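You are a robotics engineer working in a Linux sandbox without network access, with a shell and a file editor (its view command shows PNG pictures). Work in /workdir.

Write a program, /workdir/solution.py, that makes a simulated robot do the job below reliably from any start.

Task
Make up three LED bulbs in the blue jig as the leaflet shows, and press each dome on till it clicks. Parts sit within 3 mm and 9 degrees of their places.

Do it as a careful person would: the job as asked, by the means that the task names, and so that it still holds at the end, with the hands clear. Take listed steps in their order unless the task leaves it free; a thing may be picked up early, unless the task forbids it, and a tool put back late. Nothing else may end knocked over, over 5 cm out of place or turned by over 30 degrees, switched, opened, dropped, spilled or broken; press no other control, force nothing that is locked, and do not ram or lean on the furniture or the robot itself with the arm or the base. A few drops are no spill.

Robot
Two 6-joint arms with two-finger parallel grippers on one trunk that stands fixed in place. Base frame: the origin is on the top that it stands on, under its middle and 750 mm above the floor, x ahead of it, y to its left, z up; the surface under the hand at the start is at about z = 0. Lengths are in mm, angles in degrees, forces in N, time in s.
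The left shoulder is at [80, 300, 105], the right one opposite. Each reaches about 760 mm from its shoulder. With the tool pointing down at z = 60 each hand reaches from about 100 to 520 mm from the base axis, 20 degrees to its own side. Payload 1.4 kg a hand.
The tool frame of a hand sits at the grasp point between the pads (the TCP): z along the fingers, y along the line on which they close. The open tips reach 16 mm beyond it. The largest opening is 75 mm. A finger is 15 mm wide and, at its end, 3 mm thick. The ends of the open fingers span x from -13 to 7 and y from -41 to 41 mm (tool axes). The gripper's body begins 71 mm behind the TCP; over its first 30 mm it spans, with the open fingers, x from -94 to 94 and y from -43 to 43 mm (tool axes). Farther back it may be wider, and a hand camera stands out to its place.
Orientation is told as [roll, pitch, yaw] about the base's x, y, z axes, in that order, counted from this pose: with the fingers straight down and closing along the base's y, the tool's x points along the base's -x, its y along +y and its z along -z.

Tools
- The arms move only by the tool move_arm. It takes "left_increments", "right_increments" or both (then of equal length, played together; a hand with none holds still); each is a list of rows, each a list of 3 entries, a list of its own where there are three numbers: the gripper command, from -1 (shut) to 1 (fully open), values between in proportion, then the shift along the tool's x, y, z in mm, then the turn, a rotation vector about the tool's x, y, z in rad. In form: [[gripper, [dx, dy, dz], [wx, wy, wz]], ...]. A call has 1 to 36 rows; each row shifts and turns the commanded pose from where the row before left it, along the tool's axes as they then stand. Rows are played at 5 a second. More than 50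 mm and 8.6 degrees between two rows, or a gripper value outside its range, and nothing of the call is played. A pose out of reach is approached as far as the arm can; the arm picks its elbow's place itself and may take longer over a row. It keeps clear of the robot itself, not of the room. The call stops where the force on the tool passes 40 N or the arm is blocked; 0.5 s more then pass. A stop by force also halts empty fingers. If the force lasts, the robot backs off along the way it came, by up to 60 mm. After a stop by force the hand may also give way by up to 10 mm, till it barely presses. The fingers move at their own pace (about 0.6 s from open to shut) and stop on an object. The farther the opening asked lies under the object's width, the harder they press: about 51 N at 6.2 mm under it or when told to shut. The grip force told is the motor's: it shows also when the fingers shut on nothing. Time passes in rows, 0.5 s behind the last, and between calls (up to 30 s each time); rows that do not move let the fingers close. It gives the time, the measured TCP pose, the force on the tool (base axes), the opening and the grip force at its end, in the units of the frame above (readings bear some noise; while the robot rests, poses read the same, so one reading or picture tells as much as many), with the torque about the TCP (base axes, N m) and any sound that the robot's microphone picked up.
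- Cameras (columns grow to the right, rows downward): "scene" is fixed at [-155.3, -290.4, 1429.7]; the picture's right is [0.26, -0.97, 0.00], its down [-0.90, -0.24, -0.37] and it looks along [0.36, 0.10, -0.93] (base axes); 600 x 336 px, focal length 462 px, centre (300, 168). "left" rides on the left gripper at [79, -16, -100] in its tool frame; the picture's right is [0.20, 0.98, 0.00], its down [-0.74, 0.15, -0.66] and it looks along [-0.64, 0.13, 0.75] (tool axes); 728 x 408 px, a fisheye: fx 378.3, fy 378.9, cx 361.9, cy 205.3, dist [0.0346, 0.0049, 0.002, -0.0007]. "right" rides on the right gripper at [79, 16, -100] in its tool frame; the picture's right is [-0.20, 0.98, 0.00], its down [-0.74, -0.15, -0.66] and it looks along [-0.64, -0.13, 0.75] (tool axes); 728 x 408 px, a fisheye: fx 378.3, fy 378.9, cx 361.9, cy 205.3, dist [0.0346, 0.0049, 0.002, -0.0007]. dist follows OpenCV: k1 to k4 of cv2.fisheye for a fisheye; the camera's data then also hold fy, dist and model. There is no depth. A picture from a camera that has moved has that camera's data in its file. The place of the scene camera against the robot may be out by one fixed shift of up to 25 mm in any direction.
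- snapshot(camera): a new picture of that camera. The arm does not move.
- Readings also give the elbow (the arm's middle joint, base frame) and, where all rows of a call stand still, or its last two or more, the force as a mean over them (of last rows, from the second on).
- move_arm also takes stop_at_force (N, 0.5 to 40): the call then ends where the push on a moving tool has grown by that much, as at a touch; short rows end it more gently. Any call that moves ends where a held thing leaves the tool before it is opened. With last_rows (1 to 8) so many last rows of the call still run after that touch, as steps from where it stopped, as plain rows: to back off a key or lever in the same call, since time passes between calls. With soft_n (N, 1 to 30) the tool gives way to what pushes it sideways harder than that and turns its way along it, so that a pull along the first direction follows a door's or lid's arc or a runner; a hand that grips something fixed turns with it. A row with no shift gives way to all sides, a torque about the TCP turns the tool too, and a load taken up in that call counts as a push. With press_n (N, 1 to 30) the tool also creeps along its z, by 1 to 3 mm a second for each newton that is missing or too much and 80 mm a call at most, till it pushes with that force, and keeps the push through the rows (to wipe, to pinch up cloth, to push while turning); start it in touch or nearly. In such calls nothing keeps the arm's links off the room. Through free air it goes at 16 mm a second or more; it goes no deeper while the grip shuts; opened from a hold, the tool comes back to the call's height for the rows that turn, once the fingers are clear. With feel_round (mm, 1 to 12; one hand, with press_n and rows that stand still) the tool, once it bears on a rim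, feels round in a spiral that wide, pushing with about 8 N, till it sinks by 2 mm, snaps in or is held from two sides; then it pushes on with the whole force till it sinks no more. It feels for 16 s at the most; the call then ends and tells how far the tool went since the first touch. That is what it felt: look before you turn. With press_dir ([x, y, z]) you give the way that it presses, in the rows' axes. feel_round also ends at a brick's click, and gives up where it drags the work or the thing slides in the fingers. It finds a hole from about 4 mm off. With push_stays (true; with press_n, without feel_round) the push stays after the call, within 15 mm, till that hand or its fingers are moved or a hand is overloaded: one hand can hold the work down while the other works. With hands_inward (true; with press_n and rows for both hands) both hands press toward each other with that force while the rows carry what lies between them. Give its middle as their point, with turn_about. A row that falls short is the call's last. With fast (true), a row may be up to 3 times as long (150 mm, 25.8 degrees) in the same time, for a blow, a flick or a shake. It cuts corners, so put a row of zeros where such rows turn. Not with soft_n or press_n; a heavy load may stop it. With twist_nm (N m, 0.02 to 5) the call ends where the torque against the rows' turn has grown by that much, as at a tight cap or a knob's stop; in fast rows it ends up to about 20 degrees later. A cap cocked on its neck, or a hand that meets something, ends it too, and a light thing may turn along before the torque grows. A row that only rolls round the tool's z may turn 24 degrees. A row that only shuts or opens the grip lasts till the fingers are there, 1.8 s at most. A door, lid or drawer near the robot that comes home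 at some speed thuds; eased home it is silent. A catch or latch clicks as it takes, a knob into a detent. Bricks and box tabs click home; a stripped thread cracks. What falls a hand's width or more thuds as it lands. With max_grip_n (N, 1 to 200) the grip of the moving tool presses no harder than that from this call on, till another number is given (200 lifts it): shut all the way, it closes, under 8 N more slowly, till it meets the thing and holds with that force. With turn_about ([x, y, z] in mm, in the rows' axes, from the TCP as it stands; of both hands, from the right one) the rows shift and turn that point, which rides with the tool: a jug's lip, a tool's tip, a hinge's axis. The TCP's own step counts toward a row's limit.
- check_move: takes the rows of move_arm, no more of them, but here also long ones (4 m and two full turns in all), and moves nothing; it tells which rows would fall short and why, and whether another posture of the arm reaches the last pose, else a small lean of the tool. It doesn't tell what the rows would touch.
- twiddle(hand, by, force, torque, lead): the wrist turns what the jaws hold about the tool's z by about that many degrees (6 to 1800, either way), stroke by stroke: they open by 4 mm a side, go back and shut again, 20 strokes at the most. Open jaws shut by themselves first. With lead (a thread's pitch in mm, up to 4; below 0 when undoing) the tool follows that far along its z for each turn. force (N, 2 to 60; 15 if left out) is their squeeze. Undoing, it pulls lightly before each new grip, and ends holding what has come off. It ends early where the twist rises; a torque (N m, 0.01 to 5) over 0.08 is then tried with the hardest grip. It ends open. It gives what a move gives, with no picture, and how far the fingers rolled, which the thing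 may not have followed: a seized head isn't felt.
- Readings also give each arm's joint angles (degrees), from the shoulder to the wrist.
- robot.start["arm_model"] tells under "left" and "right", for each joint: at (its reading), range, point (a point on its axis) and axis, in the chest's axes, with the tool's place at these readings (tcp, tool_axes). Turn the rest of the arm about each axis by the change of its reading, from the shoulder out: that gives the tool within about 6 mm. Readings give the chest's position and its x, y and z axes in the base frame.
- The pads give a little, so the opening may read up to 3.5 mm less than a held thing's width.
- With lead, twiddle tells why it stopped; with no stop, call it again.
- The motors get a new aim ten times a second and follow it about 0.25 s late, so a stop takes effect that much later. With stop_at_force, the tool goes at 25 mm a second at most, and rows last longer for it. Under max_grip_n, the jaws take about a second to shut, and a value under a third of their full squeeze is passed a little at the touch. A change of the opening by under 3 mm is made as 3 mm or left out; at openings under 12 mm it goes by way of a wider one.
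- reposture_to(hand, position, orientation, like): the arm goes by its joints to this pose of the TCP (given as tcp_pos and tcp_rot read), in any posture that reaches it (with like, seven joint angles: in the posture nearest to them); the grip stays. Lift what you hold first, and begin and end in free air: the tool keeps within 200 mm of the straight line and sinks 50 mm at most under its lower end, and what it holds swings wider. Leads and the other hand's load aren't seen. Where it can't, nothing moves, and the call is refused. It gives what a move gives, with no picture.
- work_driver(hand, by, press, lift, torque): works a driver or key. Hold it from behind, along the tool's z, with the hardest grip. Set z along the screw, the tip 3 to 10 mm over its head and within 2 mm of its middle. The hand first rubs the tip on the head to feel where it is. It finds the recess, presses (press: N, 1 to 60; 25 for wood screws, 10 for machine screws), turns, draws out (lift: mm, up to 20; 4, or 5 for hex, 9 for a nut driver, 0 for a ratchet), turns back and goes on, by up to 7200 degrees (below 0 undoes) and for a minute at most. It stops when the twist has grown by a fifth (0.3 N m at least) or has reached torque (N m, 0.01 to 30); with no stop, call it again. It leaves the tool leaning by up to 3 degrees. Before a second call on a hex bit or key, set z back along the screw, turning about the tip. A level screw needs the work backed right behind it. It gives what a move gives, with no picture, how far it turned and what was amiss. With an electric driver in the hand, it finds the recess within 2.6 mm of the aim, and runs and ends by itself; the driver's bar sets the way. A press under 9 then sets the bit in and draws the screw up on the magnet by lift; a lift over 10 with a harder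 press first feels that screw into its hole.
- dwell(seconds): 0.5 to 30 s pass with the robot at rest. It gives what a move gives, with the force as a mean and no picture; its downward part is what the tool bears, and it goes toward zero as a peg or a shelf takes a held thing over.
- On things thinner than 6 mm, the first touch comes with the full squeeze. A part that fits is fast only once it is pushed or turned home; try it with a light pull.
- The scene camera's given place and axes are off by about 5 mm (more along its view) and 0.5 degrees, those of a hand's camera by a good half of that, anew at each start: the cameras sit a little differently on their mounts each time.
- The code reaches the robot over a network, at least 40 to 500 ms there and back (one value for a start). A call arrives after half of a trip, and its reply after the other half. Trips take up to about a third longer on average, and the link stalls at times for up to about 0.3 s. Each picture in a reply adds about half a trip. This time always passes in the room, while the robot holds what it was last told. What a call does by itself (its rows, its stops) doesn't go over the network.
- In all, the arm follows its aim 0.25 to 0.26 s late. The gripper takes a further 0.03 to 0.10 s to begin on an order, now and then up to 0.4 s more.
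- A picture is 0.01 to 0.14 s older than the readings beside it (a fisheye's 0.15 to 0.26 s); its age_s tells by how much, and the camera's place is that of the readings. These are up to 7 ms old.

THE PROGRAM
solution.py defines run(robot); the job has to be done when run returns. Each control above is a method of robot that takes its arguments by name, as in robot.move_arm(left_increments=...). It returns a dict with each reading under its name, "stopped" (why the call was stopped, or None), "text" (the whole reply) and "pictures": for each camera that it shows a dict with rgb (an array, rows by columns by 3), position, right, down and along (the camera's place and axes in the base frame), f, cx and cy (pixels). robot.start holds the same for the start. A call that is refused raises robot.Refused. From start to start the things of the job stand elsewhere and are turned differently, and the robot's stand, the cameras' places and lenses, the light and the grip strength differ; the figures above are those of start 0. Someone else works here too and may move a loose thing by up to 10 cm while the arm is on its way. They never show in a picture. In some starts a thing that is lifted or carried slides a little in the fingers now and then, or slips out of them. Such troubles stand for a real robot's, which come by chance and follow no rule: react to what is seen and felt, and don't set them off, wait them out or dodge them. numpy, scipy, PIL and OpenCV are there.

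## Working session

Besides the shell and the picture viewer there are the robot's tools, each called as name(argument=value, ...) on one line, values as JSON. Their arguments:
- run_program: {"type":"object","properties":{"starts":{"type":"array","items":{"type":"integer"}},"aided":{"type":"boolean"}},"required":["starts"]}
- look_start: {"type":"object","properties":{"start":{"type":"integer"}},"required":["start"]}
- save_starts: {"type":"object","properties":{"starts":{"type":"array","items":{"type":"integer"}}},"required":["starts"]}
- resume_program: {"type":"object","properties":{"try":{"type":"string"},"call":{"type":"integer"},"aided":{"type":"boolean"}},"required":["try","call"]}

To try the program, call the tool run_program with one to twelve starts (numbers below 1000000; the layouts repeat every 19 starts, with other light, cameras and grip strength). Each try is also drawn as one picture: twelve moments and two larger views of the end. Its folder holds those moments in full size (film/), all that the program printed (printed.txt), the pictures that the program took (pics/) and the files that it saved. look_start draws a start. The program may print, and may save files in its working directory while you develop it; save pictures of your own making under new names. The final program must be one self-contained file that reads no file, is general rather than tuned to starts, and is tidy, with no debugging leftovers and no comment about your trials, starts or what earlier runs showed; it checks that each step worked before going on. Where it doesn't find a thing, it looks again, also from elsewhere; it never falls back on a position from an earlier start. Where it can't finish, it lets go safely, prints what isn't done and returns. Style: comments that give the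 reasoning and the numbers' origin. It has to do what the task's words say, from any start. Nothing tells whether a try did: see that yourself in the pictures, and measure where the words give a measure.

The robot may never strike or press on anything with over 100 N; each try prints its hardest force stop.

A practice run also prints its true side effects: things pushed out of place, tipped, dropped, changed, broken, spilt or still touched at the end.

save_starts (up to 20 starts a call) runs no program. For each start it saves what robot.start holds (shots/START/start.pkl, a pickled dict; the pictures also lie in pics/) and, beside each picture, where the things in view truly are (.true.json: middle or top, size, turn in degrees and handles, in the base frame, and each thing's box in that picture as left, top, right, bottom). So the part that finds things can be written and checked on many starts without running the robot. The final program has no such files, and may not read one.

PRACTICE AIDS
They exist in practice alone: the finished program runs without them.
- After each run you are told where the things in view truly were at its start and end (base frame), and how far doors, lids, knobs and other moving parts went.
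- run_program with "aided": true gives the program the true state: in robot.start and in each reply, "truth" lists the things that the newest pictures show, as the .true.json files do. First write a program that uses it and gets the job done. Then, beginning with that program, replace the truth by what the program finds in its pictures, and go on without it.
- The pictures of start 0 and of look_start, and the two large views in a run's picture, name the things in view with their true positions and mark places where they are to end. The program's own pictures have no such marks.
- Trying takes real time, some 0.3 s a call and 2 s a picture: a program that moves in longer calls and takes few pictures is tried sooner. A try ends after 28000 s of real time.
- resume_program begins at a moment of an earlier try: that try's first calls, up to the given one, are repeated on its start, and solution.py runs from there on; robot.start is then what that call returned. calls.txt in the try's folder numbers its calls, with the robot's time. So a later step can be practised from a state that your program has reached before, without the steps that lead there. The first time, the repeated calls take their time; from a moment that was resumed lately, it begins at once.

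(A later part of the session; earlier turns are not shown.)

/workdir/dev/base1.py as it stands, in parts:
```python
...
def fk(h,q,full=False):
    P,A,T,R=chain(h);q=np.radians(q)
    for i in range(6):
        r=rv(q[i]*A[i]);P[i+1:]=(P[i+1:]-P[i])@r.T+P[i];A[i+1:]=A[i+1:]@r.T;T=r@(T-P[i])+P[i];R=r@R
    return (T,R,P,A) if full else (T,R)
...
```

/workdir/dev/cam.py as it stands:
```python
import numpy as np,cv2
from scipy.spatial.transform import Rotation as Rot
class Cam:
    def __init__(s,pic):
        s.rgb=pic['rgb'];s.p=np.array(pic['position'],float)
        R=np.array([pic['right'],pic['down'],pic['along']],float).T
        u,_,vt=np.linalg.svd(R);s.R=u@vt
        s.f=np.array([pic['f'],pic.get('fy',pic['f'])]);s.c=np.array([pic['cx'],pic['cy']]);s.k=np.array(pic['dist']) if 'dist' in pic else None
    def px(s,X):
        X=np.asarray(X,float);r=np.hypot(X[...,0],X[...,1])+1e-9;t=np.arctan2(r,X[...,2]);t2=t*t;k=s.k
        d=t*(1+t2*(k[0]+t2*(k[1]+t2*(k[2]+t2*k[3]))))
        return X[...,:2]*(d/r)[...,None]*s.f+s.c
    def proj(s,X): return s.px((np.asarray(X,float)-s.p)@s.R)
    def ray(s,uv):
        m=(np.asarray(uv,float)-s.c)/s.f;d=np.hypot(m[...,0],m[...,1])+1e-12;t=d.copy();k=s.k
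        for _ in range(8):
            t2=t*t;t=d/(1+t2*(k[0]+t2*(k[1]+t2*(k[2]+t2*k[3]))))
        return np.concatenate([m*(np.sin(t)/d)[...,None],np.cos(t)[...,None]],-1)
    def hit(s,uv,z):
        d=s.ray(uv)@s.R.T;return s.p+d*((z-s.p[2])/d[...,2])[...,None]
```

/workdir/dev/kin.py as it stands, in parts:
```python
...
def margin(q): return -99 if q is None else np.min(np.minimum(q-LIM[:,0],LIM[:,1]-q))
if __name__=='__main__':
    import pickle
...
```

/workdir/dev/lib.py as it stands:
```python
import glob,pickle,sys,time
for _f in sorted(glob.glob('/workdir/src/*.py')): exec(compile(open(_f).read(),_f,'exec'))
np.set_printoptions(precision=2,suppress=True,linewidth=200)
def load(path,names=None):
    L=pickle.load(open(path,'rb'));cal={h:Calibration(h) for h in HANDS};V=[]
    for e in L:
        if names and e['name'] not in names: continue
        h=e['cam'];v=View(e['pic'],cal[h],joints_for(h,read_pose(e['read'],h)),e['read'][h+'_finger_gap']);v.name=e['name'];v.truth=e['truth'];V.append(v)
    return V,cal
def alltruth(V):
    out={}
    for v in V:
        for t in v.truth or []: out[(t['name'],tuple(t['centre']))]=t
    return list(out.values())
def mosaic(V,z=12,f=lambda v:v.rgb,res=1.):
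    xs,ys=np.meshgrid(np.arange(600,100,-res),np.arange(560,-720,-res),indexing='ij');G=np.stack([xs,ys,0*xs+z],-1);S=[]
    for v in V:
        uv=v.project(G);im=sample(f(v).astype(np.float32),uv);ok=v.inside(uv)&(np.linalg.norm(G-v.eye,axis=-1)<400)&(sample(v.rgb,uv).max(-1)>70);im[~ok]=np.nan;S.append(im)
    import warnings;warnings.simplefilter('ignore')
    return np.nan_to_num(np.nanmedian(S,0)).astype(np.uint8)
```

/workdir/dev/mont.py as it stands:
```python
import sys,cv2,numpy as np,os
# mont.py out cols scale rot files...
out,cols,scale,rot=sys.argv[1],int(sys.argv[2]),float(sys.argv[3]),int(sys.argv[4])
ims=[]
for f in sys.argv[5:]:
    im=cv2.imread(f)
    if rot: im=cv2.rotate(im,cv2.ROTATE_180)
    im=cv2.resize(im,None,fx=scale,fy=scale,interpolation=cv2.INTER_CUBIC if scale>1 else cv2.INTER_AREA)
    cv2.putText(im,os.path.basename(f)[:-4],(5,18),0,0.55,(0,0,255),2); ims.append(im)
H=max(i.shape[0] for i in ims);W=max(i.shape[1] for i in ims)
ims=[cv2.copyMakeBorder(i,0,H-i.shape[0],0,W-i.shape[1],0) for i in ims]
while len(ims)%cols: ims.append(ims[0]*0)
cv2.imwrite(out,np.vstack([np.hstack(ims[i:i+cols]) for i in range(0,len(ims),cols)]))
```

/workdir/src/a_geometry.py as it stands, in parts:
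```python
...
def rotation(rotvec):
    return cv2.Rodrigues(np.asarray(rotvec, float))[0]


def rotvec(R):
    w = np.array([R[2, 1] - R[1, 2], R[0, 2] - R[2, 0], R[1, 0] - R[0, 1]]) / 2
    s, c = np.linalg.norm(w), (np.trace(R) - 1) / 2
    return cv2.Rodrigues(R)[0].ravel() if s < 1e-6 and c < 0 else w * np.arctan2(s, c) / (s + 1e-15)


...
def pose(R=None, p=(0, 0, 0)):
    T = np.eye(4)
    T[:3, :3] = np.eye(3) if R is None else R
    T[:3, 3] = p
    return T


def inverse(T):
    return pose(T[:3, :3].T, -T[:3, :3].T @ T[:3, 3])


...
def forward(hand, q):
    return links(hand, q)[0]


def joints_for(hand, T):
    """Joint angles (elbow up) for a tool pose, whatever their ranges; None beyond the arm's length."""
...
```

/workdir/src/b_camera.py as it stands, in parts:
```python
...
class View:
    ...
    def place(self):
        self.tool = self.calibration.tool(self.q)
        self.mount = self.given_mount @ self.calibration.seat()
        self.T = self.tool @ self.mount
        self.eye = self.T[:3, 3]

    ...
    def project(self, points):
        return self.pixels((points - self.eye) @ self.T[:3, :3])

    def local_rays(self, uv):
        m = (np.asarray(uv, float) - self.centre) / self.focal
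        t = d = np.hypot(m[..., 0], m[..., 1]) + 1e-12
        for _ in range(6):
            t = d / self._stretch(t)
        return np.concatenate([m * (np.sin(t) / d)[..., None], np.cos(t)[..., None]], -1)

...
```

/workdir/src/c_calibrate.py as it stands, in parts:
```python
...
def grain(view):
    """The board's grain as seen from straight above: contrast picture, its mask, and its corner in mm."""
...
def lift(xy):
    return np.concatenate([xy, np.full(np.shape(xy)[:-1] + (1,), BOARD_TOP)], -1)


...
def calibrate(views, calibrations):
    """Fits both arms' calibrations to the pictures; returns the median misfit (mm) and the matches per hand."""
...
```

View /workdir/v/a.png

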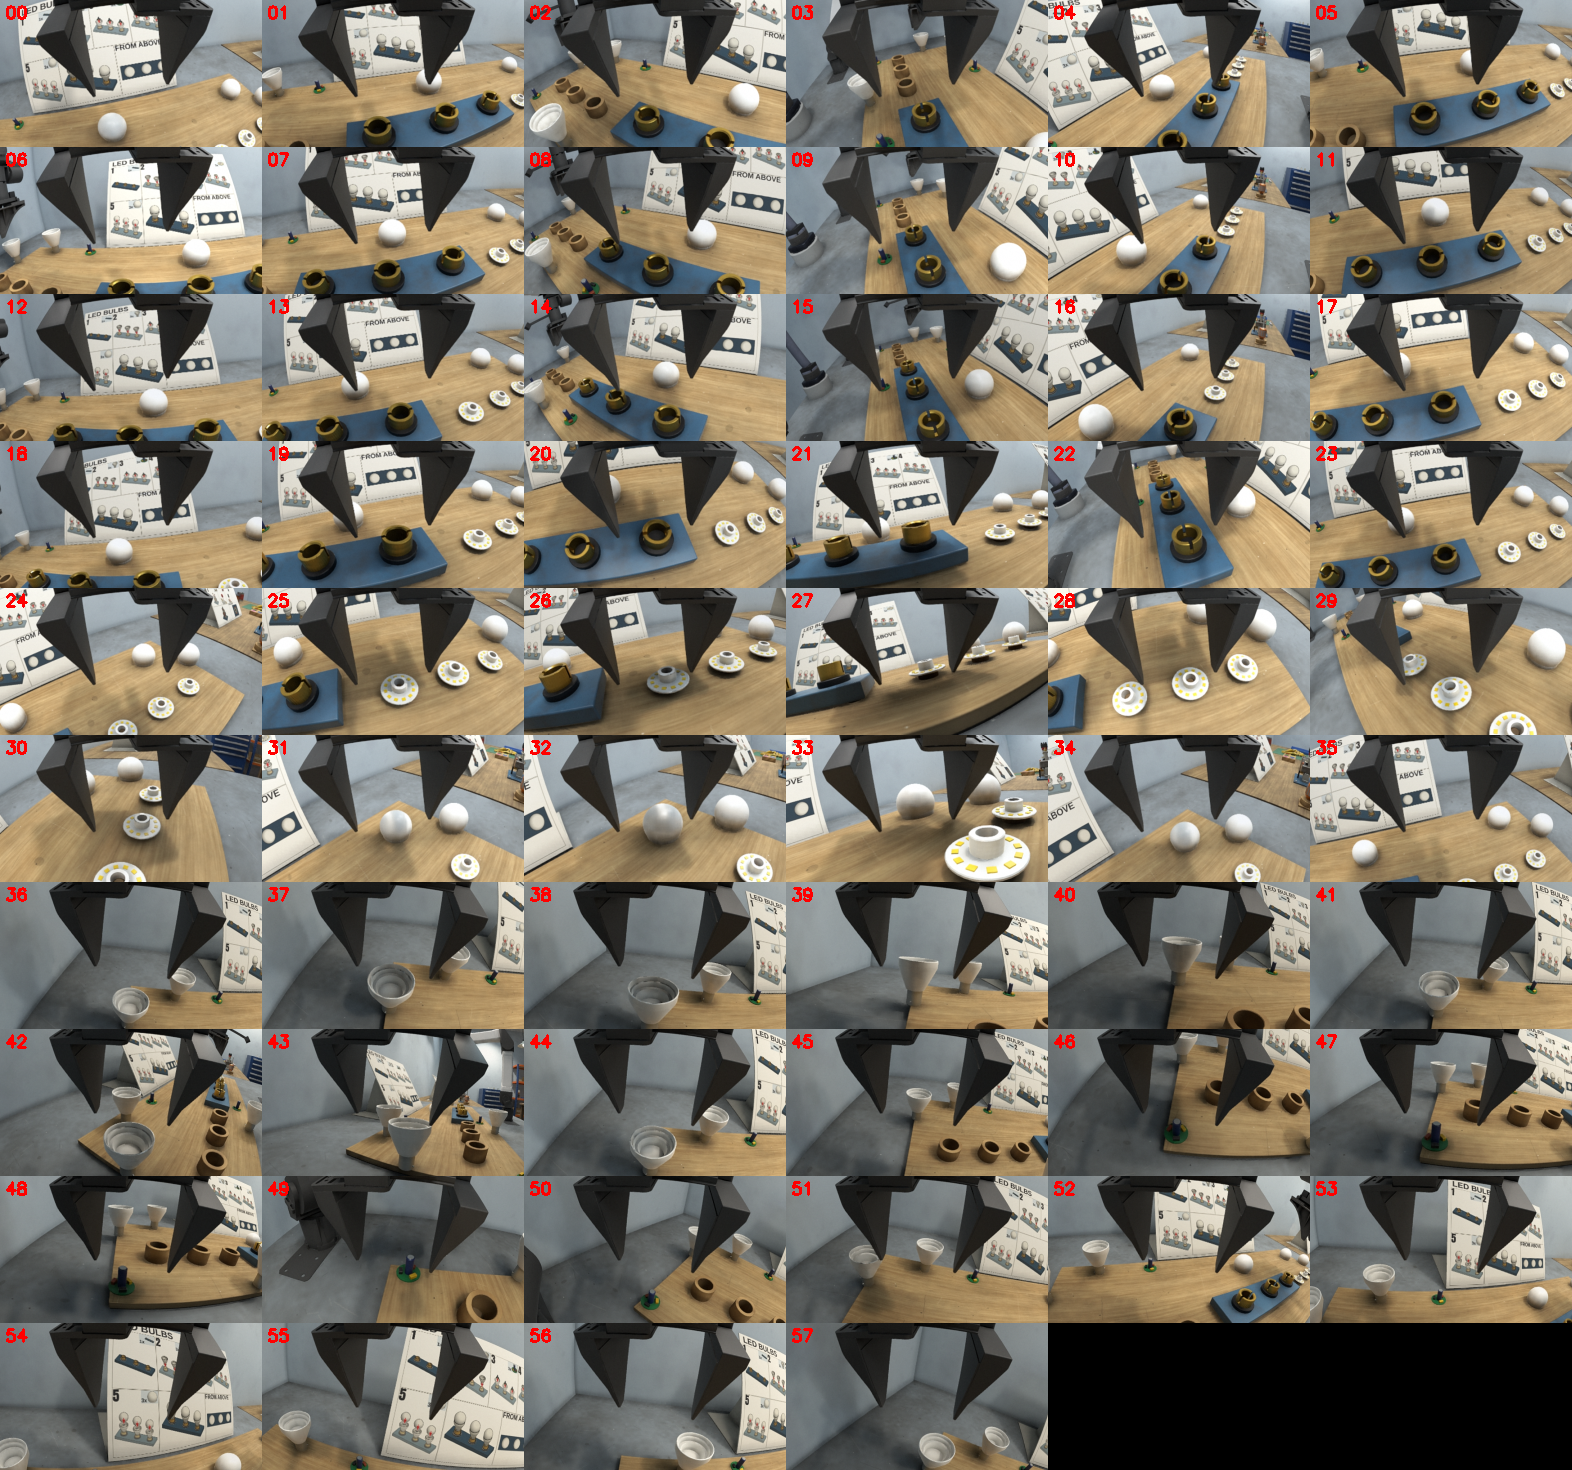

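View /workdir/v/b.png

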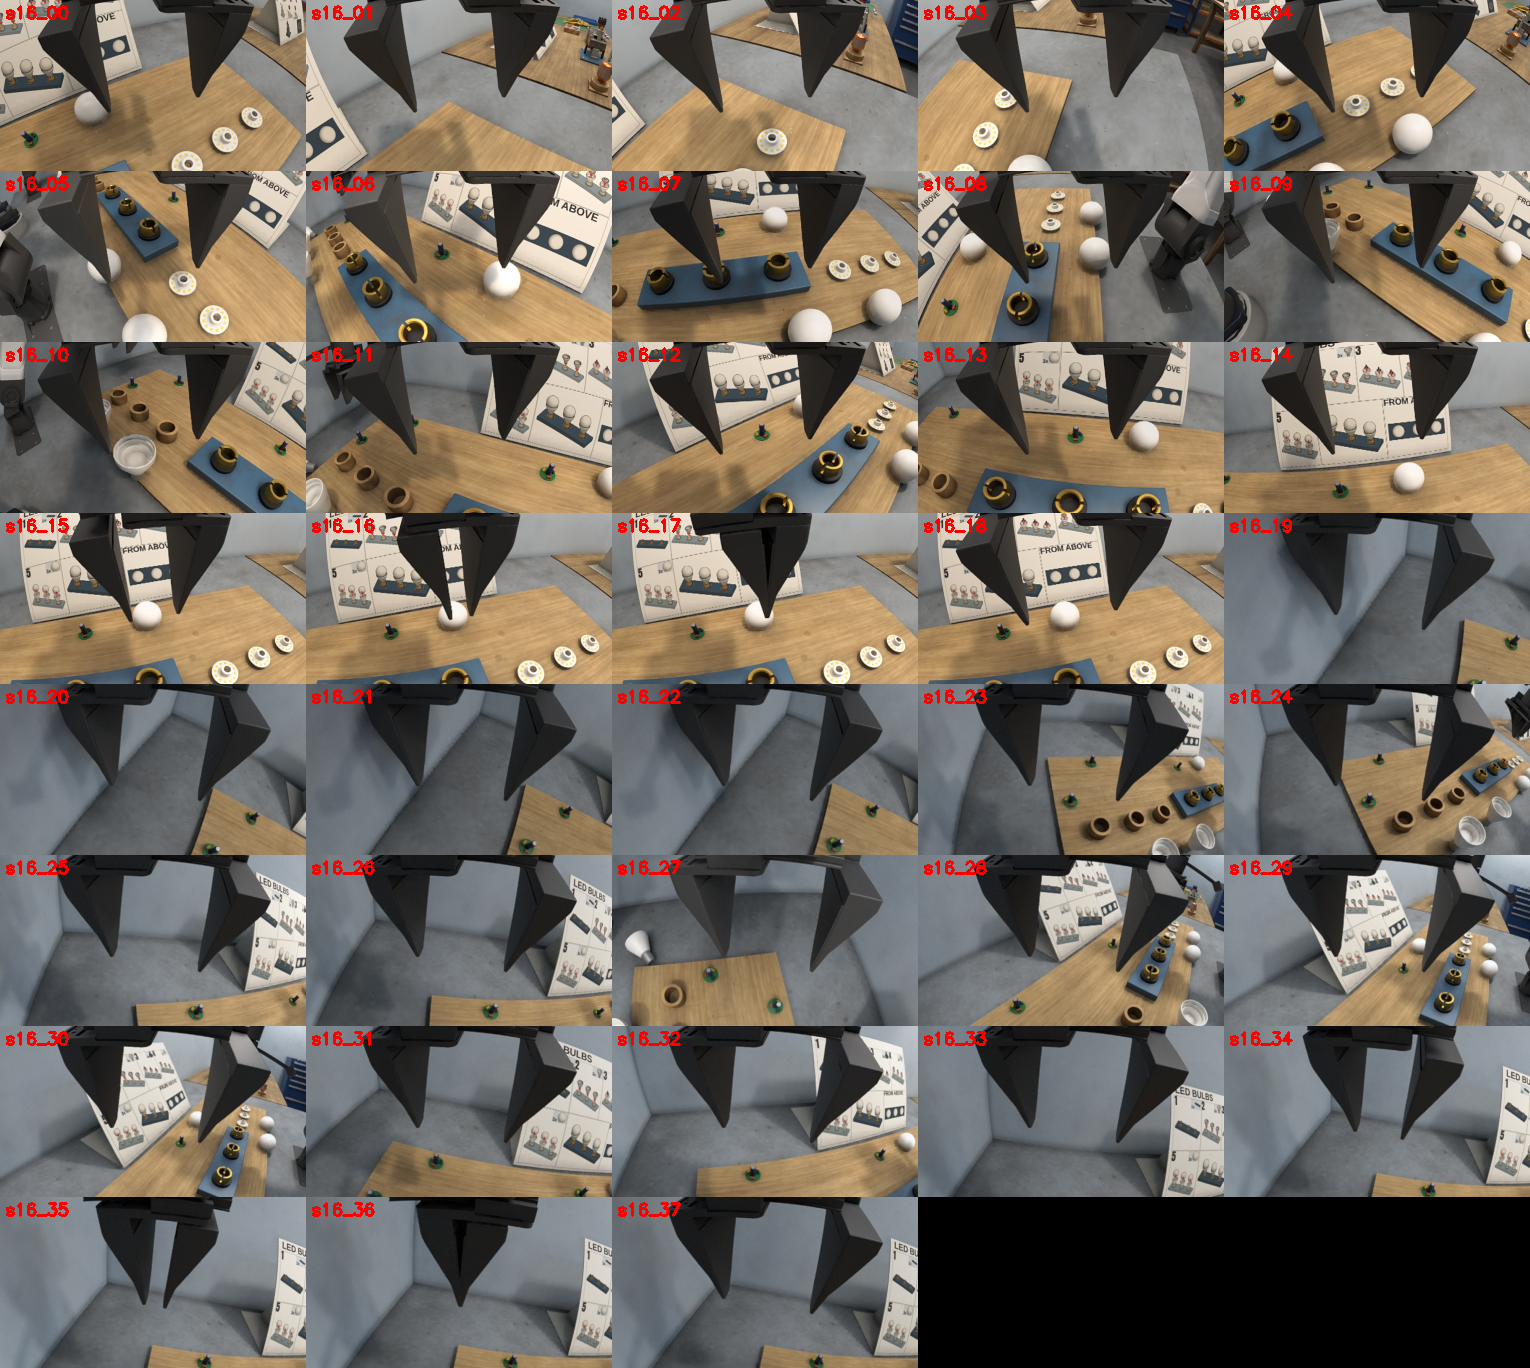

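```bash
cd /workdir; cat dev/t3.py; cat dev/errfit.py | head -60; python3 dev/mont.py v/a.png 5 0.42 0 $(for i in $(seq 0 18); do echo shots/$i/pics/000_right.png; done)
```

```text
exec(open('/workdir/dev/lib.py').read())
import scipy.sparse as sp,scipy.sparse.linalg as sl,os
np.set_printoptions(precision=3)
for s in map(int,sys.argv[1:]):
    V,cal=load(f'runs/006_start{s}/log.pkl',['survey'])
    for h,x in pickle.load(open(f'runs/006_start{s}/cal.pkl','rb')).items(): cal[h].values=x
    for v in V: v.place()
    for h in HANDS:
        M=np.array([np.r_[v.given_mount[:3,3],np.degrees(rotvec(v.given_mount[:3,:3]))] for v in V if v.hand==h]);print(h,M.mean(0),M.std(0))
    fn=f'runs/006_start{s}/m.pkl'
    if not os.path.exists(fn): pickle.dump(fine_matches(V,8),open(fn,'wb'))
    M=pickle.load(open(fn,'rb'));n=len(V)
    I=[np.concatenate([np.full(len(m[2]),m[k]) for m in M]) for k in(0,1)];U=[np.concatenate([m[2+k] for m in M]) for k in(0,1)]
    T0=np.array([v.T for v in V]);hd=np.array([v.hand=='right' for v in V]).astype(int)
    def res(x):
        y=x[:6*n].reshape(n,6);lens=x[6*n:].reshape(2,4);T=np.array([T0[i]@pose(rotation(np.radians(y[i,3:])),y[i,:3]) for i in range(n)]);o=[]
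        for i,u in zip(I,U):
            l=lens[hd[i]];m=(u-V[0].centre-l[:,1:3]);m=m/(1+l[:,:1]/100+l[:,3:4]/100*(m**2).sum(1,keepdims=True)/378**2)
            d=np.einsum('nij,nj->ni',T[i,:3,:3],V[0].local_rays(m+V[0].centre));o.append(T[i,:2,3]+d[:,:2]*((12-T[i,2,3])/d[:,2])[:,None])
        return (o[0]-o[1]).ravel()
    for lp in (1e-3,3):
        x,r=robust_fit(res,np.zeros(6*n+8),np.r_[np.tile([.5]*3+[.1]*3,n),[lp]*8],(1,.4))
        print(s,np.median(abs(r.reshape(-1,2)),0),x[-8:],x[:6*n].reshape(n,6).std(0))
import sys,pickle,numpy as np
sys.path.insert(0,'dev')
from cam import *;from kin import *
from scipy.optimize import least_squares
np.set_printoptions(precision=2,suppress=True,linewidth=200)
L=pickle.load(open(sys.argv[1],'rb'));P,R,X,good=pickle.load(open(sys.argv[1]+'.ba','rb'))
D=[];prev={}
for i,e in enumerate(L):
    h=e['cam'];c=Cam(e['pic']);q=np.array(e['read'][h+'_joint angles'])[[0,1,3,4,5,6]]
    T,Rt,JP,JA=fk(h,q,True)
    com=[(JP[1]+JP[2])/2,(JP[2]+JP[3])/2,JP[4],T-110*Rt[:,2]-30*Rt[:,0]];ms=[1.2,1.0,.45,.9];first=[1,2,3,5]
    tau=np.array([sum(JA[j]@np.cross(cm-JP[j],[0,0,-9.81*m]) for cm,m,f in zip(com,ms,first) if f>=j) for j in range(6)])/1000
    sg=np.sign(q-prev.get(h,q));prev[h]=q
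    Jv=np.cross(JA,c.p-JP).T;Jw=JA.T
    if good[i]>60: D.append((i,h,c,Jv,Jw,tau,sg,q))
def model(x,d,use):
    i,h,c,Jv,Jw,tau,sg,q=d;o=7+(h=='left')*24;y=x[o:o+24]
    dq=np.radians(y[:6]+use[0]*y[6:12]*tau+use[1]*y[12:18]*sg)
    T0,R0=fk(h,q);T1,R1=fk(h,q+np.degrees(dq));Rd=R1@R0.T
    p=T1+Rd@(c.p-T0+c.R@y[18:21]);Rc=Rd@c.R@rv(np.radians(y[21:24]))
    G=rv(np.radians(x[3:6]));ctr=np.array([350,-150,12.])
    return np.r_[(G@(P[i]-ctr))*(1+x[6]/100)+ctr+x[:3]-p,np.degrees(Rot.from_matrix(G@R[i]@Rc.T).as_rotvec())]
for use in((0,0),(1,0),(1,1)):
    pr=np.r_[[.02]*7,np.tile([1/4]*6+[1]*6+[1]*6+[1/5]*3+[1/2]*3,2)]
    f=lambda x:np.r_[np.concatenate([model(x,d,use)/[1,1,1,.2,.2,.2] for d in D]),x*pr]
    x=np.zeros(55)
    for it in range(4):
        r0=f(x);J=np.array([(f(x+1e-3*e)-r0)/1e-3 for e in np.eye(55)]).T;w=np.ones(len(r0))
        for k in range(10):
            dx=-np.linalg.lstsq(J*w[:,None],r0*w,rcond=None)[0];w=1/np.sqrt(1+((r0+J@dx)/1.5)**2);w[-55:]=1
        x=x+dx
    r=np.array([model(x,d,use) for d in D]);print(use,'rms',np.sqrt((r**2).mean(0)),'gauge',x[:7]);print(x[7:].reshape(8,6))
print(np.c_[[d[0] for d in D],r][::2])
G=rv(np.radians(x[3:6]));ctr=np.array([350,-150,12.]);Y=(X-ctr)@G.T*(1+x[6]/100)+ctr+x[:3]
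Y=Y[(Y[:,0]>210)&(Y[:,0]<500)&(Y[:,1]>-620)&(Y[:,1]<240)&(abs(Y[:,2]-12)<15)];A=np.c_[Y[:,:2]-ctr[:2],np.ones(len(Y))];w=np.ones(len(Y))
for _ in range(30): c=np.linalg.lstsq(A*w[:,None],Y[:,2]*w,rcond=None)[0];w=1/np.sqrt(1+((A@c-Y[:,2])/.5)**2)
print(c*[57,57,1])
```

View /workdir/v/a.png

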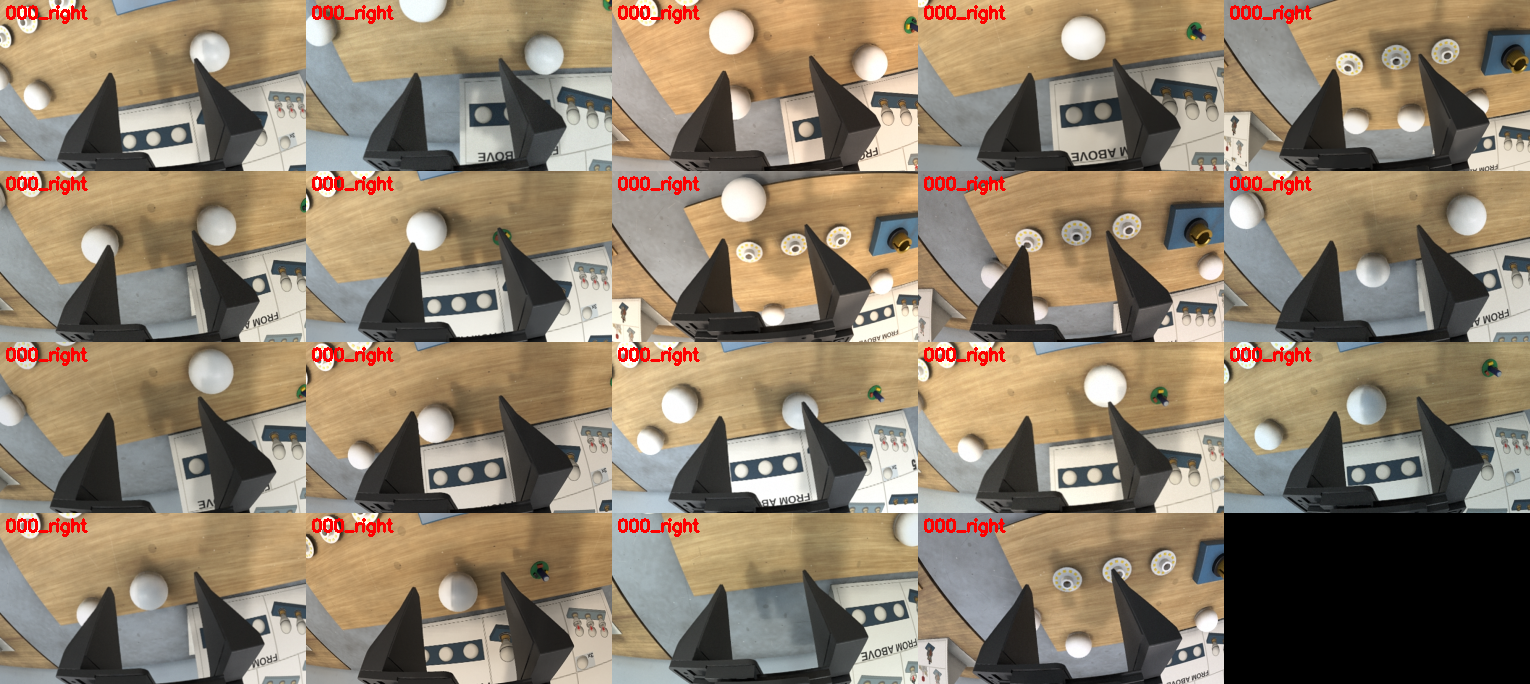

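```bash
cd /workdir; cat > dev/t4.py <<'EOF'
exec(open('/workdir/dev/lib.py').read())
import os
np.set_printoptions(precision=3)
def fine2(views, reach):
    half, tops, matches = 16, [grain(view) for view in views], []
    whole = [cv2.blur(mask, (2 * half + 1,) * 2) > 0.95 for _, mask, _ in tops]
    for i, (detail, _, corner) in enumerate(tops):
        spots = cv2.goodFeaturesToTrack(detail, 90, 0.02, 20, mask=whole[i].astype(np.uint8), blockSize=15)
        for j in range(i + 1, len(views) if spots is not None else 0):
            other, _, other_corner = tops[j]
            shift, pairs, W, edge = np.round((corner - other_corner) / GRAIN_STEP).astype(int), [], [], half + reach
            for x, y in spots[:, 0].astype(int):
                u, v = x + shift[0], y + shift[1]
                if min(x, y, u, v) < edge or max(x, y, u, v) >= len(other) - edge or not whole[j][v, u]: continue
                score = cv2.matchTemplate(other[v - edge:v + edge + 1, u - edge:u + edge + 1], detail[y - half:y + half + 1, x - half:x + half + 1], cv2.TM_CCOEFF_NORMED)
                _, best, _, (m, n) = cv2.minMaxLoc(score)
                if best > 0.6 and 0 < m < 2 * reach and 0 < n < 2 * reach:
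                    s=score[n-1:n+2,m-1:m+2].astype(float);c=(s[2,2]+s[0,0]-s[0,2]-s[2,0])/4
                    H=-np.array([[s[1,0]-2*best+s[1,2],c],[c,s[0,1]-2*best+s[2,1]]])
                    if np.linalg.det(H)<=0: continue
                    d=np.linalg.solve(H,[(s[1,2]-s[1,0])/2,(s[2,1]-s[0,1])/2])
                    if abs(d).max()>1.5: continue
                    pairs.append([x, y, x + m - reach + d[0], y + n - reach + d[1]]);W.append(np.linalg.cholesky(H/(1.05-best)).T)
            if len(pairs) >= 3:
                xy = corner + GRAIN_STEP * np.reshape(pairs, (-1, 2, 2))
                matches.append((i, j, views[i].project(lift(xy[:, 0])), views[j].project(lift(xy[:, 1])),np.array(W)))
    return matches
def ground(T,local):
    d=local@T[:3,:3].T;arm=d*((12-T[2,3])/d[:,2])[:,None]
    P=np.eye(3)[:2]-(d[:,:2]/d[:,2:])[:,:,None]*EZ
    return (T[:3,3]+arm)[:,:2],np.concatenate([P,np.radians(np.cross(arm[:,None],P))],2)
def normal(V,M,scale):
    n=len(V);H=np.zeros((6*n,6*n));g=np.zeros(6*n);R=[]
    for i,j,a,b,W in M:
        ga,Ja=ground(V[i].T,V[i].local_rays(a));gb,Jb=ground(V[j].T,V[j].local_rays(b))
        r=np.einsum('nij,nj->ni',W,ga-gb);J=W@np.concatenate([Ja,-Jb],2);w=1/(scale**2+(r**2).sum(1));R.append(np.c_[r,ga-gb])
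        k=np.r_[6*i:6*i+6,6*j:6*j+6];Jf=J.reshape(-1,12);ww=np.repeat(w,2)
        H[np.ix_(k,k)]+=Jf.T*ww@Jf;g[k]+=Jf.T@(ww*r.ravel())
    return H,g,np.vstack(R)
if __name__=='__main__':
  for s in map(int,sys.argv[1:]):
    V,cal=load(f'runs/006_start{s}/log.pkl',['survey']);t=time.time()
    if not os.path.exists(f'runs/006_start{s}/cal.pkl'):
        calibrate(V,cal);pickle.dump({h:cal[h].values for h in HANDS},open(f'runs/006_start{s}/cal.pkl','wb'))
    for h,x in pickle.load(open(f'runs/006_start{s}/cal.pkl','rb')).items(): cal[h].values=x
    for v in V: v.place()
    T0=[v.T.copy() for v in V];n=len(V);x=np.zeros(6*n);pr=np.tile([3,3,3,1,1,1.],n)**-2
    for reach in (8,4):
        M=fine2(V,reach)
        for sc in (1,.4,.15,.1,.1):
            H,g,R=normal(V,M,sc);x-=np.linalg.solve(H+np.diag(pr),g+pr*x)
            for v,T,y in zip(V,T0,x.reshape(n,6)): v.T=pose(rotation(np.radians(y[3:]))@T[:3,:3],T[:3,3]+y[:3]);v.eye=v.T[:3,3]
    H,g,R=normal(V,M,.1)
    print(s,len(R),np.median(abs(R),0),x.reshape(n,6).std(0),time.time()-t,flush=True)
    pickle.dump(([v.T for v in V],H,M),open(f'runs/006_start{s}/free.pkl','wb'))
EOF
(python3 dev/t4.py 1 2 5 6 & python3 dev/t4.py 8 13 16 17; wait) 2>&1
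```

```text
1 5251 [0.062 0.08  0.059 0.272] [1.347 2.053 2.753 0.226 0.55  0.394] 8.542634010314941
2 5595 [0.057 0.081 0.05  0.244] [1.016 2.243 2.771 0.257 0.291 0.272] 9.524396419525146
8 3581 [0.063 0.089 0.068 0.325] [1.083 1.817 1.201 0.239 0.26  0.316] 33.221444606781006
5 5729 [0.065 0.099 0.072 0.4  ] [1.502 1.913 1.836 0.219 0.405 0.286] 31.079806327819824
6 3771 [0.056 0.072 0.047 0.209] [1.019 0.878 1.892 0.195 0.362 0.171] 7.910862445831299
13 6672 [0.067 0.088 0.067 0.298] [1.203 2.403 1.541 0.374 0.181 0.279] 34.395169258117676
16 5061 [0.055 0.074 0.044 0.226] [1.41  1.541 1.491 0.187 0.276 0.295] 25.201464414596558
17 5118 [0.053 0.07  0.041 0.196] [1.478 1.577 1.763 0.264 0.24  0.256] 8.073307991027832
```

```bash
cd /workdir; cat > dev/t5.py <<'EOF'
exec(open('/workdir/dev/lib.py').read())
sys.path.insert(0,'dev');import kin
np.set_printoptions(precision=3)
def torques(h,q):
    T,Rt,JP,JA=kin.fk(h,q,True)
    com=[(JP[1]+JP[2])/2,(JP[2]+JP[3])/2,JP[4],T-110*Rt[:,2]-30*Rt[:,0]];ms=[1.2,1.0,.45,.9];first=[1,2,3,5]
    return np.array([sum(JA[j]@np.cross(cm-JP[j],[0,0,-9.81*m]) for cm,m,f in zip(com,ms,first) if f>=j) for j in range(6)])/1000
S=[1,2,5,6,8,13,16,17];D=[]
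for s in S:
    V,cal=load(f'runs/006_start{s}/log.pkl',['survey']);F,H,M=pickle.load(open(f'runs/006_start{s}/free.pkl','rb'));prev={}
    mount={h:np.median([v.given_mount for v in V if v.hand==h],0) for h in HANDS}
    for v in V:
        m=mount[v.hand];u,_,vt=np.linalg.svd(m[:3,:3]);m=pose(u@vt,m[:3,3])
        v.q=joints_for(v.hand,forward(v.hand,v.q)@v.given_mount@inverse(m));v.given_mount=m
        d=v.q-prev.get(v.hand,(v.q,0))[0];v.way=np.clip(prev.get(v.hand,(0,0))[1]+d/.2,-1,1);prev[v.hand]=(v.q,v.way);v.tau=torques(v.hand,v.q)
    D.append((V,F,H))
print(np.array([v.tau for v in D[0][0]][:15]))
def delta(V,F,y,sh):
    o=[]
    for v,T in zip(V,F):
        c=y.reshape(2,12)[int(v.hand=='right')]
        A=forward(v.hand,v.q+c[:6]+sh[:6]*v.tau+sh[6:12]*v.way+sh[12:18]*np.tanh(v.tau/.1))@v.given_mount@pose(rotation(np.radians(c[9:])),c[6:9])
        o.append(np.r_[A[:3,3]-T[:3,3],np.degrees(rotvec(A[:3,:3]@T[:3,:3].T))])
    return np.concatenate(o)
pr=np.tile([1.5,1.5,1.5,4,4,4,2.5,2.5,2.5,.3,.3,.3],2)
Y=np.zeros((len(S),24));sh=np.zeros(18)
for use,sg in(([0,0,0],.5),([1,0,0],.5),([0,1,0],.3),([1,1,0],.3),([1,1,1],.3),([1,1,1],.15)):
    sh=np.zeros(18);ps=np.repeat(np.array(use)+1e-5,6)
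    for it in range(3):
        N=24*len(S)+18;A=np.zeros((N,N));g=np.zeros(N);cost=0;nud=[]
        for k,(V,F,H) in enumerate(D):
            H=H/4;Si=np.diag(np.tile([sg]*3+[sg/5]*3,len(V))**-2.);X=np.linalg.solve(H+Si,H);K=H-H@X
            x=np.r_[Y[k],sh];f=lambda x:delta(V,F,x[:24],x[24:]);r=f(x);J=np.array([(f(x+1e-3*e)-r)/1e-3 for e in np.eye(42)]).T
            ix=np.r_[24*k:24*k+24,N-18:N];A[np.ix_(ix,ix)]+=J.T@K@J;g[ix]+=J.T@K@r;cost+=r@K@r;nud.append((X@r).reshape(-1,6))
        P=np.r_[np.tile(pr,len(S)),ps]**-2.;x=np.r_[Y.ravel(),sh];x=x-np.linalg.solve(A+np.diag(P),g+P*x);Y=x[:-18].reshape(-1,24);sh=x[-18:]
    print(use,sg,'cost',cost,'nudge',np.vstack(nud).std(0));print(sh.reshape(3,6));print('mean',Y.reshape(-1,12).mean(0));print('std ',Y.reshape(-1,12).std(0))
print(Y.reshape(-1,12));print(nud[1]);print(np.sqrt(np.diag(np.linalg.inv(A+np.diag(P))))[24:48])
EOF
python3 dev/t5.py
```

```text
[[ 0.     6.08   4.56   0.011  0.001 -0.   ]
 [ 0.     8.253  4.797  0.329 -0.002  0.   ]
 [ 0.     6.56   4.677  0.135 -0.002  0.001]
 [ 0.     4.249  4.538 -0.035 -0.003  0.001]
 [ 0.     3.098  4.527 -0.04  -0.014 -0.   ]
 [ 0.     2.828  4.575  0.009 -0.122  0.   ]
 [ 0.     6.051  4.644  0.069 -0.032 -0.   ]
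 [ 0.     3.116  4.523 -0.043  0.018 -0.001]
 [ 0.     2.774  4.581  0.016  0.122 -0.001]
 [ 0.     3.331  4.507 -0.063  0.003 -0.001]
 [ 0.     5.767  4.602  0.053  0.003 -0.001]
 [ 0.     7.084  4.737  0.248  0.001 -0.   ]
 [ 0.     6.64   4.662  0.096  0.018 -0.   ]
 [ 0.     6.087  4.577  0.024 -0.003  0.001]
 [ 0.     5.647  4.753  0.344 -0.002  0.   ]]
[0, 0, 0] 0.5 cost 6847.798947520036 nudge [0.545 0.701 0.721 0.299 0.169 0.17 ]
[[ 0.  0.  0.  0.  0.  0.]
 [-0.  0. -0. -0. -0. -0.]
 [ 0. -0.  0.  0.  0.  0.]]
mean [ 0.132 -0.079  0.739 -0.005  0.599 -0.398  0.514  0.731 -4.239 -0.167  0.032  0.007]
std  [1.141 0.391 0.946 1.705 1.225 2.24  1.911 2.292 3.371 0.164 0.12  0.137]
[1, 0, 0] 0.5 cost 6368.837662188829 nudge [0.51  0.703 0.725 0.291 0.138 0.167]
[[ 0.     0.031  0.062  0.56   2.585  1.044]
 [-0.     0.    -0.    -0.    -0.    -0.   ]
 [ 0.    -0.     0.     0.    -0.     0.   ]]
mean [ 0.137 -0.285  0.27   0.08   0.533 -0.392  0.541  0.085 -3.699 -0.041  0.039  0.012]
std  [1.133 0.41  0.918 1.698 1.246 2.24  1.9   2.234 3.307 0.17  0.132 0.153]
[0, 1, 0] 0.3 cost 12609.194490959102 nudge [0.484 0.468 0.592 0.231 0.139 0.094]
[[ 0.     0.     0.     0.     0.     0.   ]
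 [-0.153  0.031 -0.035 -0.061 -0.053 -0.06 ]
 [ 0.    -0.     0.     0.     0.     0.   ]]
mean [ 0.134 -0.043  0.379  0.413  0.564 -0.433  0.512 -0.057 -2.983 -0.219  0.03   0.005]
std  [1.137 0.376 0.876 1.745 1.218 2.222 1.845 2.282 3.6   0.17  0.142 0.156]
[1, 1, 0] 0.3 cost 11860.04326866528 nudge [0.467 0.469 0.574 0.228 0.117 0.093]
[[ 0.     0.028 -0.037  0.479  2.544 -0.325]
 [-0.149  0.033  0.004 -0.032 -0.059 -0.055]
 [ 0.    -0.     0.     0.     0.    -0.   ]]
mean [ 0.131 -0.211  0.3    0.534  0.506 -0.436  0.548 -0.84  -2.406 -0.079  0.039  0.012]
std  [1.126 0.392 0.885 1.746 1.239 2.23  1.851 2.284 3.635 0.175 0.15  0.167]
[1, 1, 1] 0.3 cost 11847.791339728325 nudge [0.469 0.472 0.575 0.228 0.117 0.093]
[[ 0.     0.028 -0.136  0.327  1.933 -0.047]
 [-0.15   0.031  0.003 -0.034 -0.059 -0.056]
 [ 0.    -0.181  0.637  0.053  0.099 -0.043]]
mean [ 0.126 -0.025  0.09   0.544  0.508 -0.441  0.541 -0.891 -2.401 -0.074  0.035  0.009]
std  [1.125 0.393 0.872 1.749 1.239 2.231 1.849 2.285 3.603 0.173 0.148 0.165]
[1, 1, 1] 0.15 cost 27954.451276459866 nudge [0.409 0.36  0.405 0.148 0.088 0.079]
[[ 0.     0.042 -0.027  0.243  1.719 -0.103]
 [-0.15   0.02  -0.005 -0.03  -0.047 -0.051]
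 [ 0.    -0.296  0.207  0.029  0.117 -0.092]]
mean [ 0.17  -0.042  0.029  0.7    0.464 -0.419  0.591 -1.09  -2.194 -0.077  0.038  0.009]
std  [1.104 0.403 0.843 1.81  1.232 2.226 1.859 2.336 3.777 0.161 0.164 0.181]
[[-0.201  0.181 -0.216  1.984  0.898 -0.366 -3.268  0.621 -8.122 -0.267  0.137  0.271]
 [ 2.019  0.639 -1.161  1.747  3.869 -3.424  0.786 -2.356 -3.702  0.075 -0.072 -0.133]
 [ 2.055 -0.338 -0.232 -2.804 -0.149  1.661 -0.963 -5.435  0.314 -0.012  0.02   0.055]
 [-2.178 -0.165  1.501  1.3   -0.219  2.504 -1.648  2.637 -2.559 -0.168 -0.283 -0.158]
 [-1.386 -0.126  0.247  3.978 -0.52  -0.776 -0.766 -4.343  0.054 -0.002  0.279  0.289]
 [ 1.11  -0.477  1.797 -0.652 -1.172  1.001  1.545  0.35  -6.411 -0.323  0.015 -0.054]
 [-0.077 -0.252 -0.216  0.615 -0.206  0.303  0.121 -2.817 -0.978  0.05   0.29   0.254]
 [ 0.267  0.022  0.115 -0.046  0.084  0.339  2.811 -0.663 -1.576 -0.449 -0.09  -0.197]
 [ 0.47  -1.025  0.14  -2.892 -1.022 -2.674 -0.554 -1.758 -0.56  -0.122 -0.061 -0.005]
 [-0.148 -0.14   0.009 -1.109  1.38  -0.564  4.793 -2.29  -3.906 -0.044  0.092 -0.134]
 [ 0.091  0.367 -0.632  1.905  0.46  -4.064  0.661  2.453  5.007  0.167  0.183  0.147]
 [ 0.801  0.574 -1.33   2.431  1.98   0.321  2.601 -3.447 -6.538 -0.048 -0.133 -0.24 ]
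 [ 0.645 -0.156 -0.242 -0.109  0.705 -1.683 -0.063  0.079  1.306 -0.081  0.314  0.286]
 [-0.39   0.019  0.33   1.681  1.31   3.545  0.861 -2.102  1.609  0.149 -0.073 -0.074]
 [ 0.856  0.38  -0.798  1.772  0.672  1.405  0.712 -0.696  0.262 -0.009  0.066  0.019]
 [-1.211 -0.168  1.156  1.395 -0.652 -4.235  1.823  2.322 -9.31  -0.151 -0.073 -0.184]]
[[-0.41  -0.248  0.172 -0.295  0.076 -0.059]
 [ 0.463 -0.409 -0.774  0.021 -0.059  0.18 ]
 [ 0.065 -0.177  0.115 -0.158  0.096 -0.08 ]
 [ 0.209 -0.156 -0.709 -0.172  0.214  0.141]
 [-0.454  0.379 -0.45  -0.342  0.339  0.141]
 [-0.584  0.326  0.118 -0.109  0.139  0.066]
 [-0.261 -0.575  0.416  0.047  0.216  0.004]
 [-0.48   0.108  0.055 -0.085  0.191  0.058]
 [-0.527  0.328 -0.259 -0.018  0.225  0.06 ]
 [ 0.907 -0.184  0.076  0.307  0.21  -0.091]
 [ 0.827  0.211  0.465  0.488  0.185 -0.18 ]
 [ 0.308  0.519 -0.014  0.372  0.092 -0.026]
 [ 0.221  0.716  0.92   0.104  0.144 -0.065]
 [-0.138  0.138 -0.     0.13  -0.028 -0.02 ]
 [-0.147  0.23   0.01  -0.094 -0.039 -0.043]
 [ 0.221 -0.026 -0.673  0.088  0.108 -0.018]
 [-0.271  1.347 -0.748  0.292  0.152  0.153]
 [-0.292 -0.002 -0.266 -0.02   0.089  0.032]
 [-0.001 -0.414 -0.102 -0.028  0.044 -0.118]
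 [-0.61  -0.941 -0.532  0.039  0.15  -0.069]
 [ 0.072 -0.043  0.144 -0.033 -0.024 -0.089]
 [ 0.469 -0.017  0.427 -0.074  0.045 -0.062]
 [-0.776 -0.241  0.027  0.049  0.111  0.001]
 [ 0.06  -0.544 -0.389  0.019  0.056 -0.087]
 [ 0.403  0.23   0.197 -0.122  0.1    0.113]
 [ 0.346 -0.137  0.41  -0.154 -0.086  0.03 ]
 [ 0.34   0.003  0.767 -0.083  0.064 -0.052]
 [ 0.808 -0.255  0.459 -0.16  -0.031  0.029]
 [-0.326 -0.057  0.558 -0.137  0.082  0.   ]
 [-0.444 -0.107 -0.003 -0.059  0.047 -0.046]]
[0.025 0.354 0.389 0.143 0.021 0.29  0.648 0.422 0.439 0.017 0.19  0.218 0.024 0.353 0.394 0.171 0.017 0.29  0.629 0.524 0.524 0.016 0.191 0.218]
```

```bash
cd /workdir; cat > dev/t6.py <<'EOF'
exec(open('/workdir/dev/lib.py').read())
np.set_printoptions(precision=3)
NL=6
def lrays(v,uv,l):
    m=(uv-v.centre-l[1:3]);r2=(m**2).sum(1,keepdims=True)/378**2
    m=m/(1+l[0]/100+l[3]/100*r2+l[5]/100*r2*r2+l[4]/100*np.array([1,-1]))
    return v.local_rays(m+v.centre)
def ground(T,local):
    d=local@T[:3,:3].T;arm=d*((12-T[2,3])/d[:,2])[:,None]
    P=np.eye(3)[:2]-(d[:,:2]/d[:,2:])[:,:,None]*EZ
    return (T[:3,3]+arm)[:,:2],np.concatenate([P,np.radians(np.cross(arm[:,None],P))],2)
def normal(V,M,scale,lens):
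    n=len(V);N=6*n+2*NL;H=np.zeros((N,N));g=np.zeros(N);R=[]
    for i,j,a,b,W in M:
        J=np.zeros((len(a),2,12+2*NL));r=0
        for k,u,sg,o in((i,a,1,0),(j,b,-1,6)):
            h=int(V[k].hand=='right');G,Jp=ground(V[k].T,lrays(V[k],u,lens[h]));r=r+sg*G;J[:,:,o:o+6]=sg*Jp
            for c in range(NL): J[:,:,12+NL*h+c]+=sg*(ground(V[k].T,lrays(V[k],u,lens[h]+.01*np.eye(NL)[c]))[0]-G)/.01
        r0=r;r=np.einsum('nij,nj->ni',W,r);J=W@J;w=1/(scale**2+(r**2).sum(1));R.append(np.c_[r,r0])
        k=np.r_[6*i:6*i+6,6*j:6*j+6,6*n:N];Jf=J.reshape(-1,len(k));ww=np.repeat(w,2)
        H[np.ix_(k,k)]+=Jf.T*ww@Jf;g[k]+=Jf.T@(ww*r.ravel())
    return H,g,np.vstack(R)
for s in map(int,sys.argv[1:]):
    V,cal=load(f'runs/006_start{s}/log.pkl',['survey']);F,H,M=pickle.load(open(f'runs/006_start{s}/free.pkl','rb'));n=len(V)
    for v,T in zip(V,F): v.T=T
    x=np.zeros(6*n+2*NL);pr=np.r_[np.tile([3,3,3,1,1,1.],n),[5]*2*NL]**-2.
    for sc in (.2,.1,.1,.1,.1,.1):
        H,g,R=normal(V,M,sc,x[6*n:].reshape(2,NL));x-=np.linalg.solve(H+np.diag(pr),g+pr*x)
        for v,T,y in zip(V,F,x[:6*n].reshape(n,6)): v.T=pose(rotation(np.radians(y[3:]))@T[:3,:3],T[:3,3]+y[:3])
    print(s,np.median(abs(R),0),x[:6*n].reshape(n,6).std(0),'\n',x[6*n:].reshape(2,NL),np.sqrt(np.diag(np.linalg.inv(H+np.diag(pr))))[-NL:],flush=True)
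EOF
(python3 dev/t6.py 1 2 5 6 & python3 dev/t6.py 8 13 16 17; wait) 2>&1; cat start0/pics/000_right.json; for i in 1 2 3; do cat shots/$i/pics/000_right.json; echo; done
```

```text
8 [0.062 0.086 0.067 0.314] [0.585 1.173 0.68  0.209 0.129 0.1  ] 
 [[ 0.031 -0.252 -0.589 -0.118  0.208  0.187]
 [ 0.162 -0.131  0.264 -0.091  0.054  0.034]] [0.142 0.219 0.267 0.066 0.043 0.038]
1 [0.061 0.077 0.056 0.258] [0.536 1.963 0.594 0.118 0.06  0.058] 
 [[ 0.117 -0.689 -0.214 -0.219  0.062  0.153]
 [-0.206  0.01  -0.319 -0.141  0.136  0.157]] [0.156 0.222 0.213 0.078 0.045 0.044]
2 [0.055 0.078 0.048 0.235] [0.682 2.026 0.389 0.071 0.104 0.065] 
 [[-0.183 -0.016  0.414 -0.05   0.174  0.036]
 [ 0.259 -0.497  0.423 -0.175 -0.051  0.038]] [0.105 0.133 0.148 0.049 0.031 0.028]
13 [0.065 0.084 0.065 0.288] [0.866 2.474 0.699 0.113 0.056 0.015] 
 [[-0.432 -0.414  0.548  0.155  0.208  0.002]
 [-0.156 -0.343  0.249 -0.048  0.125  0.073]] [0.129 0.186 0.164 0.061 0.038 0.033]
16 [0.054 0.073 0.043 0.224] [0.376 1.67  0.373 0.09  0.054 0.075] 
 [[ 0.077 -0.542 -0.369 -0.102  0.101  0.094]
 [ 0.065 -0.195 -0.444 -0.074  0.051  0.02 ]] [0.089 0.111 0.165 0.04  0.027 0.02 ]
5 [0.064 0.096 0.07  0.389] [0.878 2.539 0.444 0.125 0.11  0.039] 
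 [[-0.087 -0.503  0.409  0.072  0.141  0.016]
 [ 0.835 -0.321 -0.152 -0.383 -0.198  0.073]] [0.118 0.164 0.201 0.054 0.036 0.031]
6 [0.055 0.069 0.046 0.202] [0.615 1.458 0.609 0.085 0.082 0.044] 
 [[-0.173  0.37  -0.14   0.161  0.18  -0.21 ]
 [ 0.399 -0.485  0.096 -0.211 -0.063  0.054]] [0.103 0.136 0.175 0.046 0.032 0.024]
17 [0.051 0.068 0.04  0.19 ] [0.733 1.835 0.441 0.054 0.125 0.055] 
 [[ 0.097 -0.239  0.048 -0.063  0.067  0.007]
 [ 0.241 -0.164  0.502 -0.171 -0.015  0.057]] [0.125 0.143 0.194 0.058 0.036 0.027]
{"position": [320.4, -280.4, 224.5], "right": [0.1983, 0.9801, 0.0095], "down": [0.7466, -0.1573, 0.6465], "along": [0.635, -0.1211, -0.763], "f": 378.3, "cx": 361.9, "cy": 205.3, "fy": 378.9, "dist": [0.0346, 0.0049, 0.002, -0.0007], "model": "fisheye", "age_s": 0.195}{"position": [322.4, -278.9, 222.2], "right": [0.2081, 0.9781, 0.004], "down": [0.7575, -0.1637, 0.6319], "along": [0.6188, -0.1285, -0.7749], "f": 378.3, "cx": 361.9, "cy": 205.3, "fy": 378.9, "dist": [0.0346, 0.0049, 0.002, -0.0007], "model": "fisheye", "age_s": 0.185}
{"position": [321.6, -278.8, 221.0], "right": [0.2032, 0.9791, 0.004], "down": [0.7578, -0.1598, 0.6326], "along": [0.62, -0.1255, -0.7745], "f": 378.3, "cx": 361.9, "cy": 205.3, "fy": 378.9, "dist": [0.0346, 0.0049, 0.002, -0.0007], "model": "fisheye", "age_s": 0.186}
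{"position": [321.0, -279.1, 221.7], "right": [0.205, 0.9787, 0.0], "down": [0.7592, -0.159, 0.6312], "along": [0.6178, -0.1294, -0.7757], "f": 378.3, "cx": 361.9, "cy": 205.3, "fy": 378.9, "dist": [0.0346, 0.0049, 0.002, -0.0007], "model": "fisheye", "age_s": 0.205}
```

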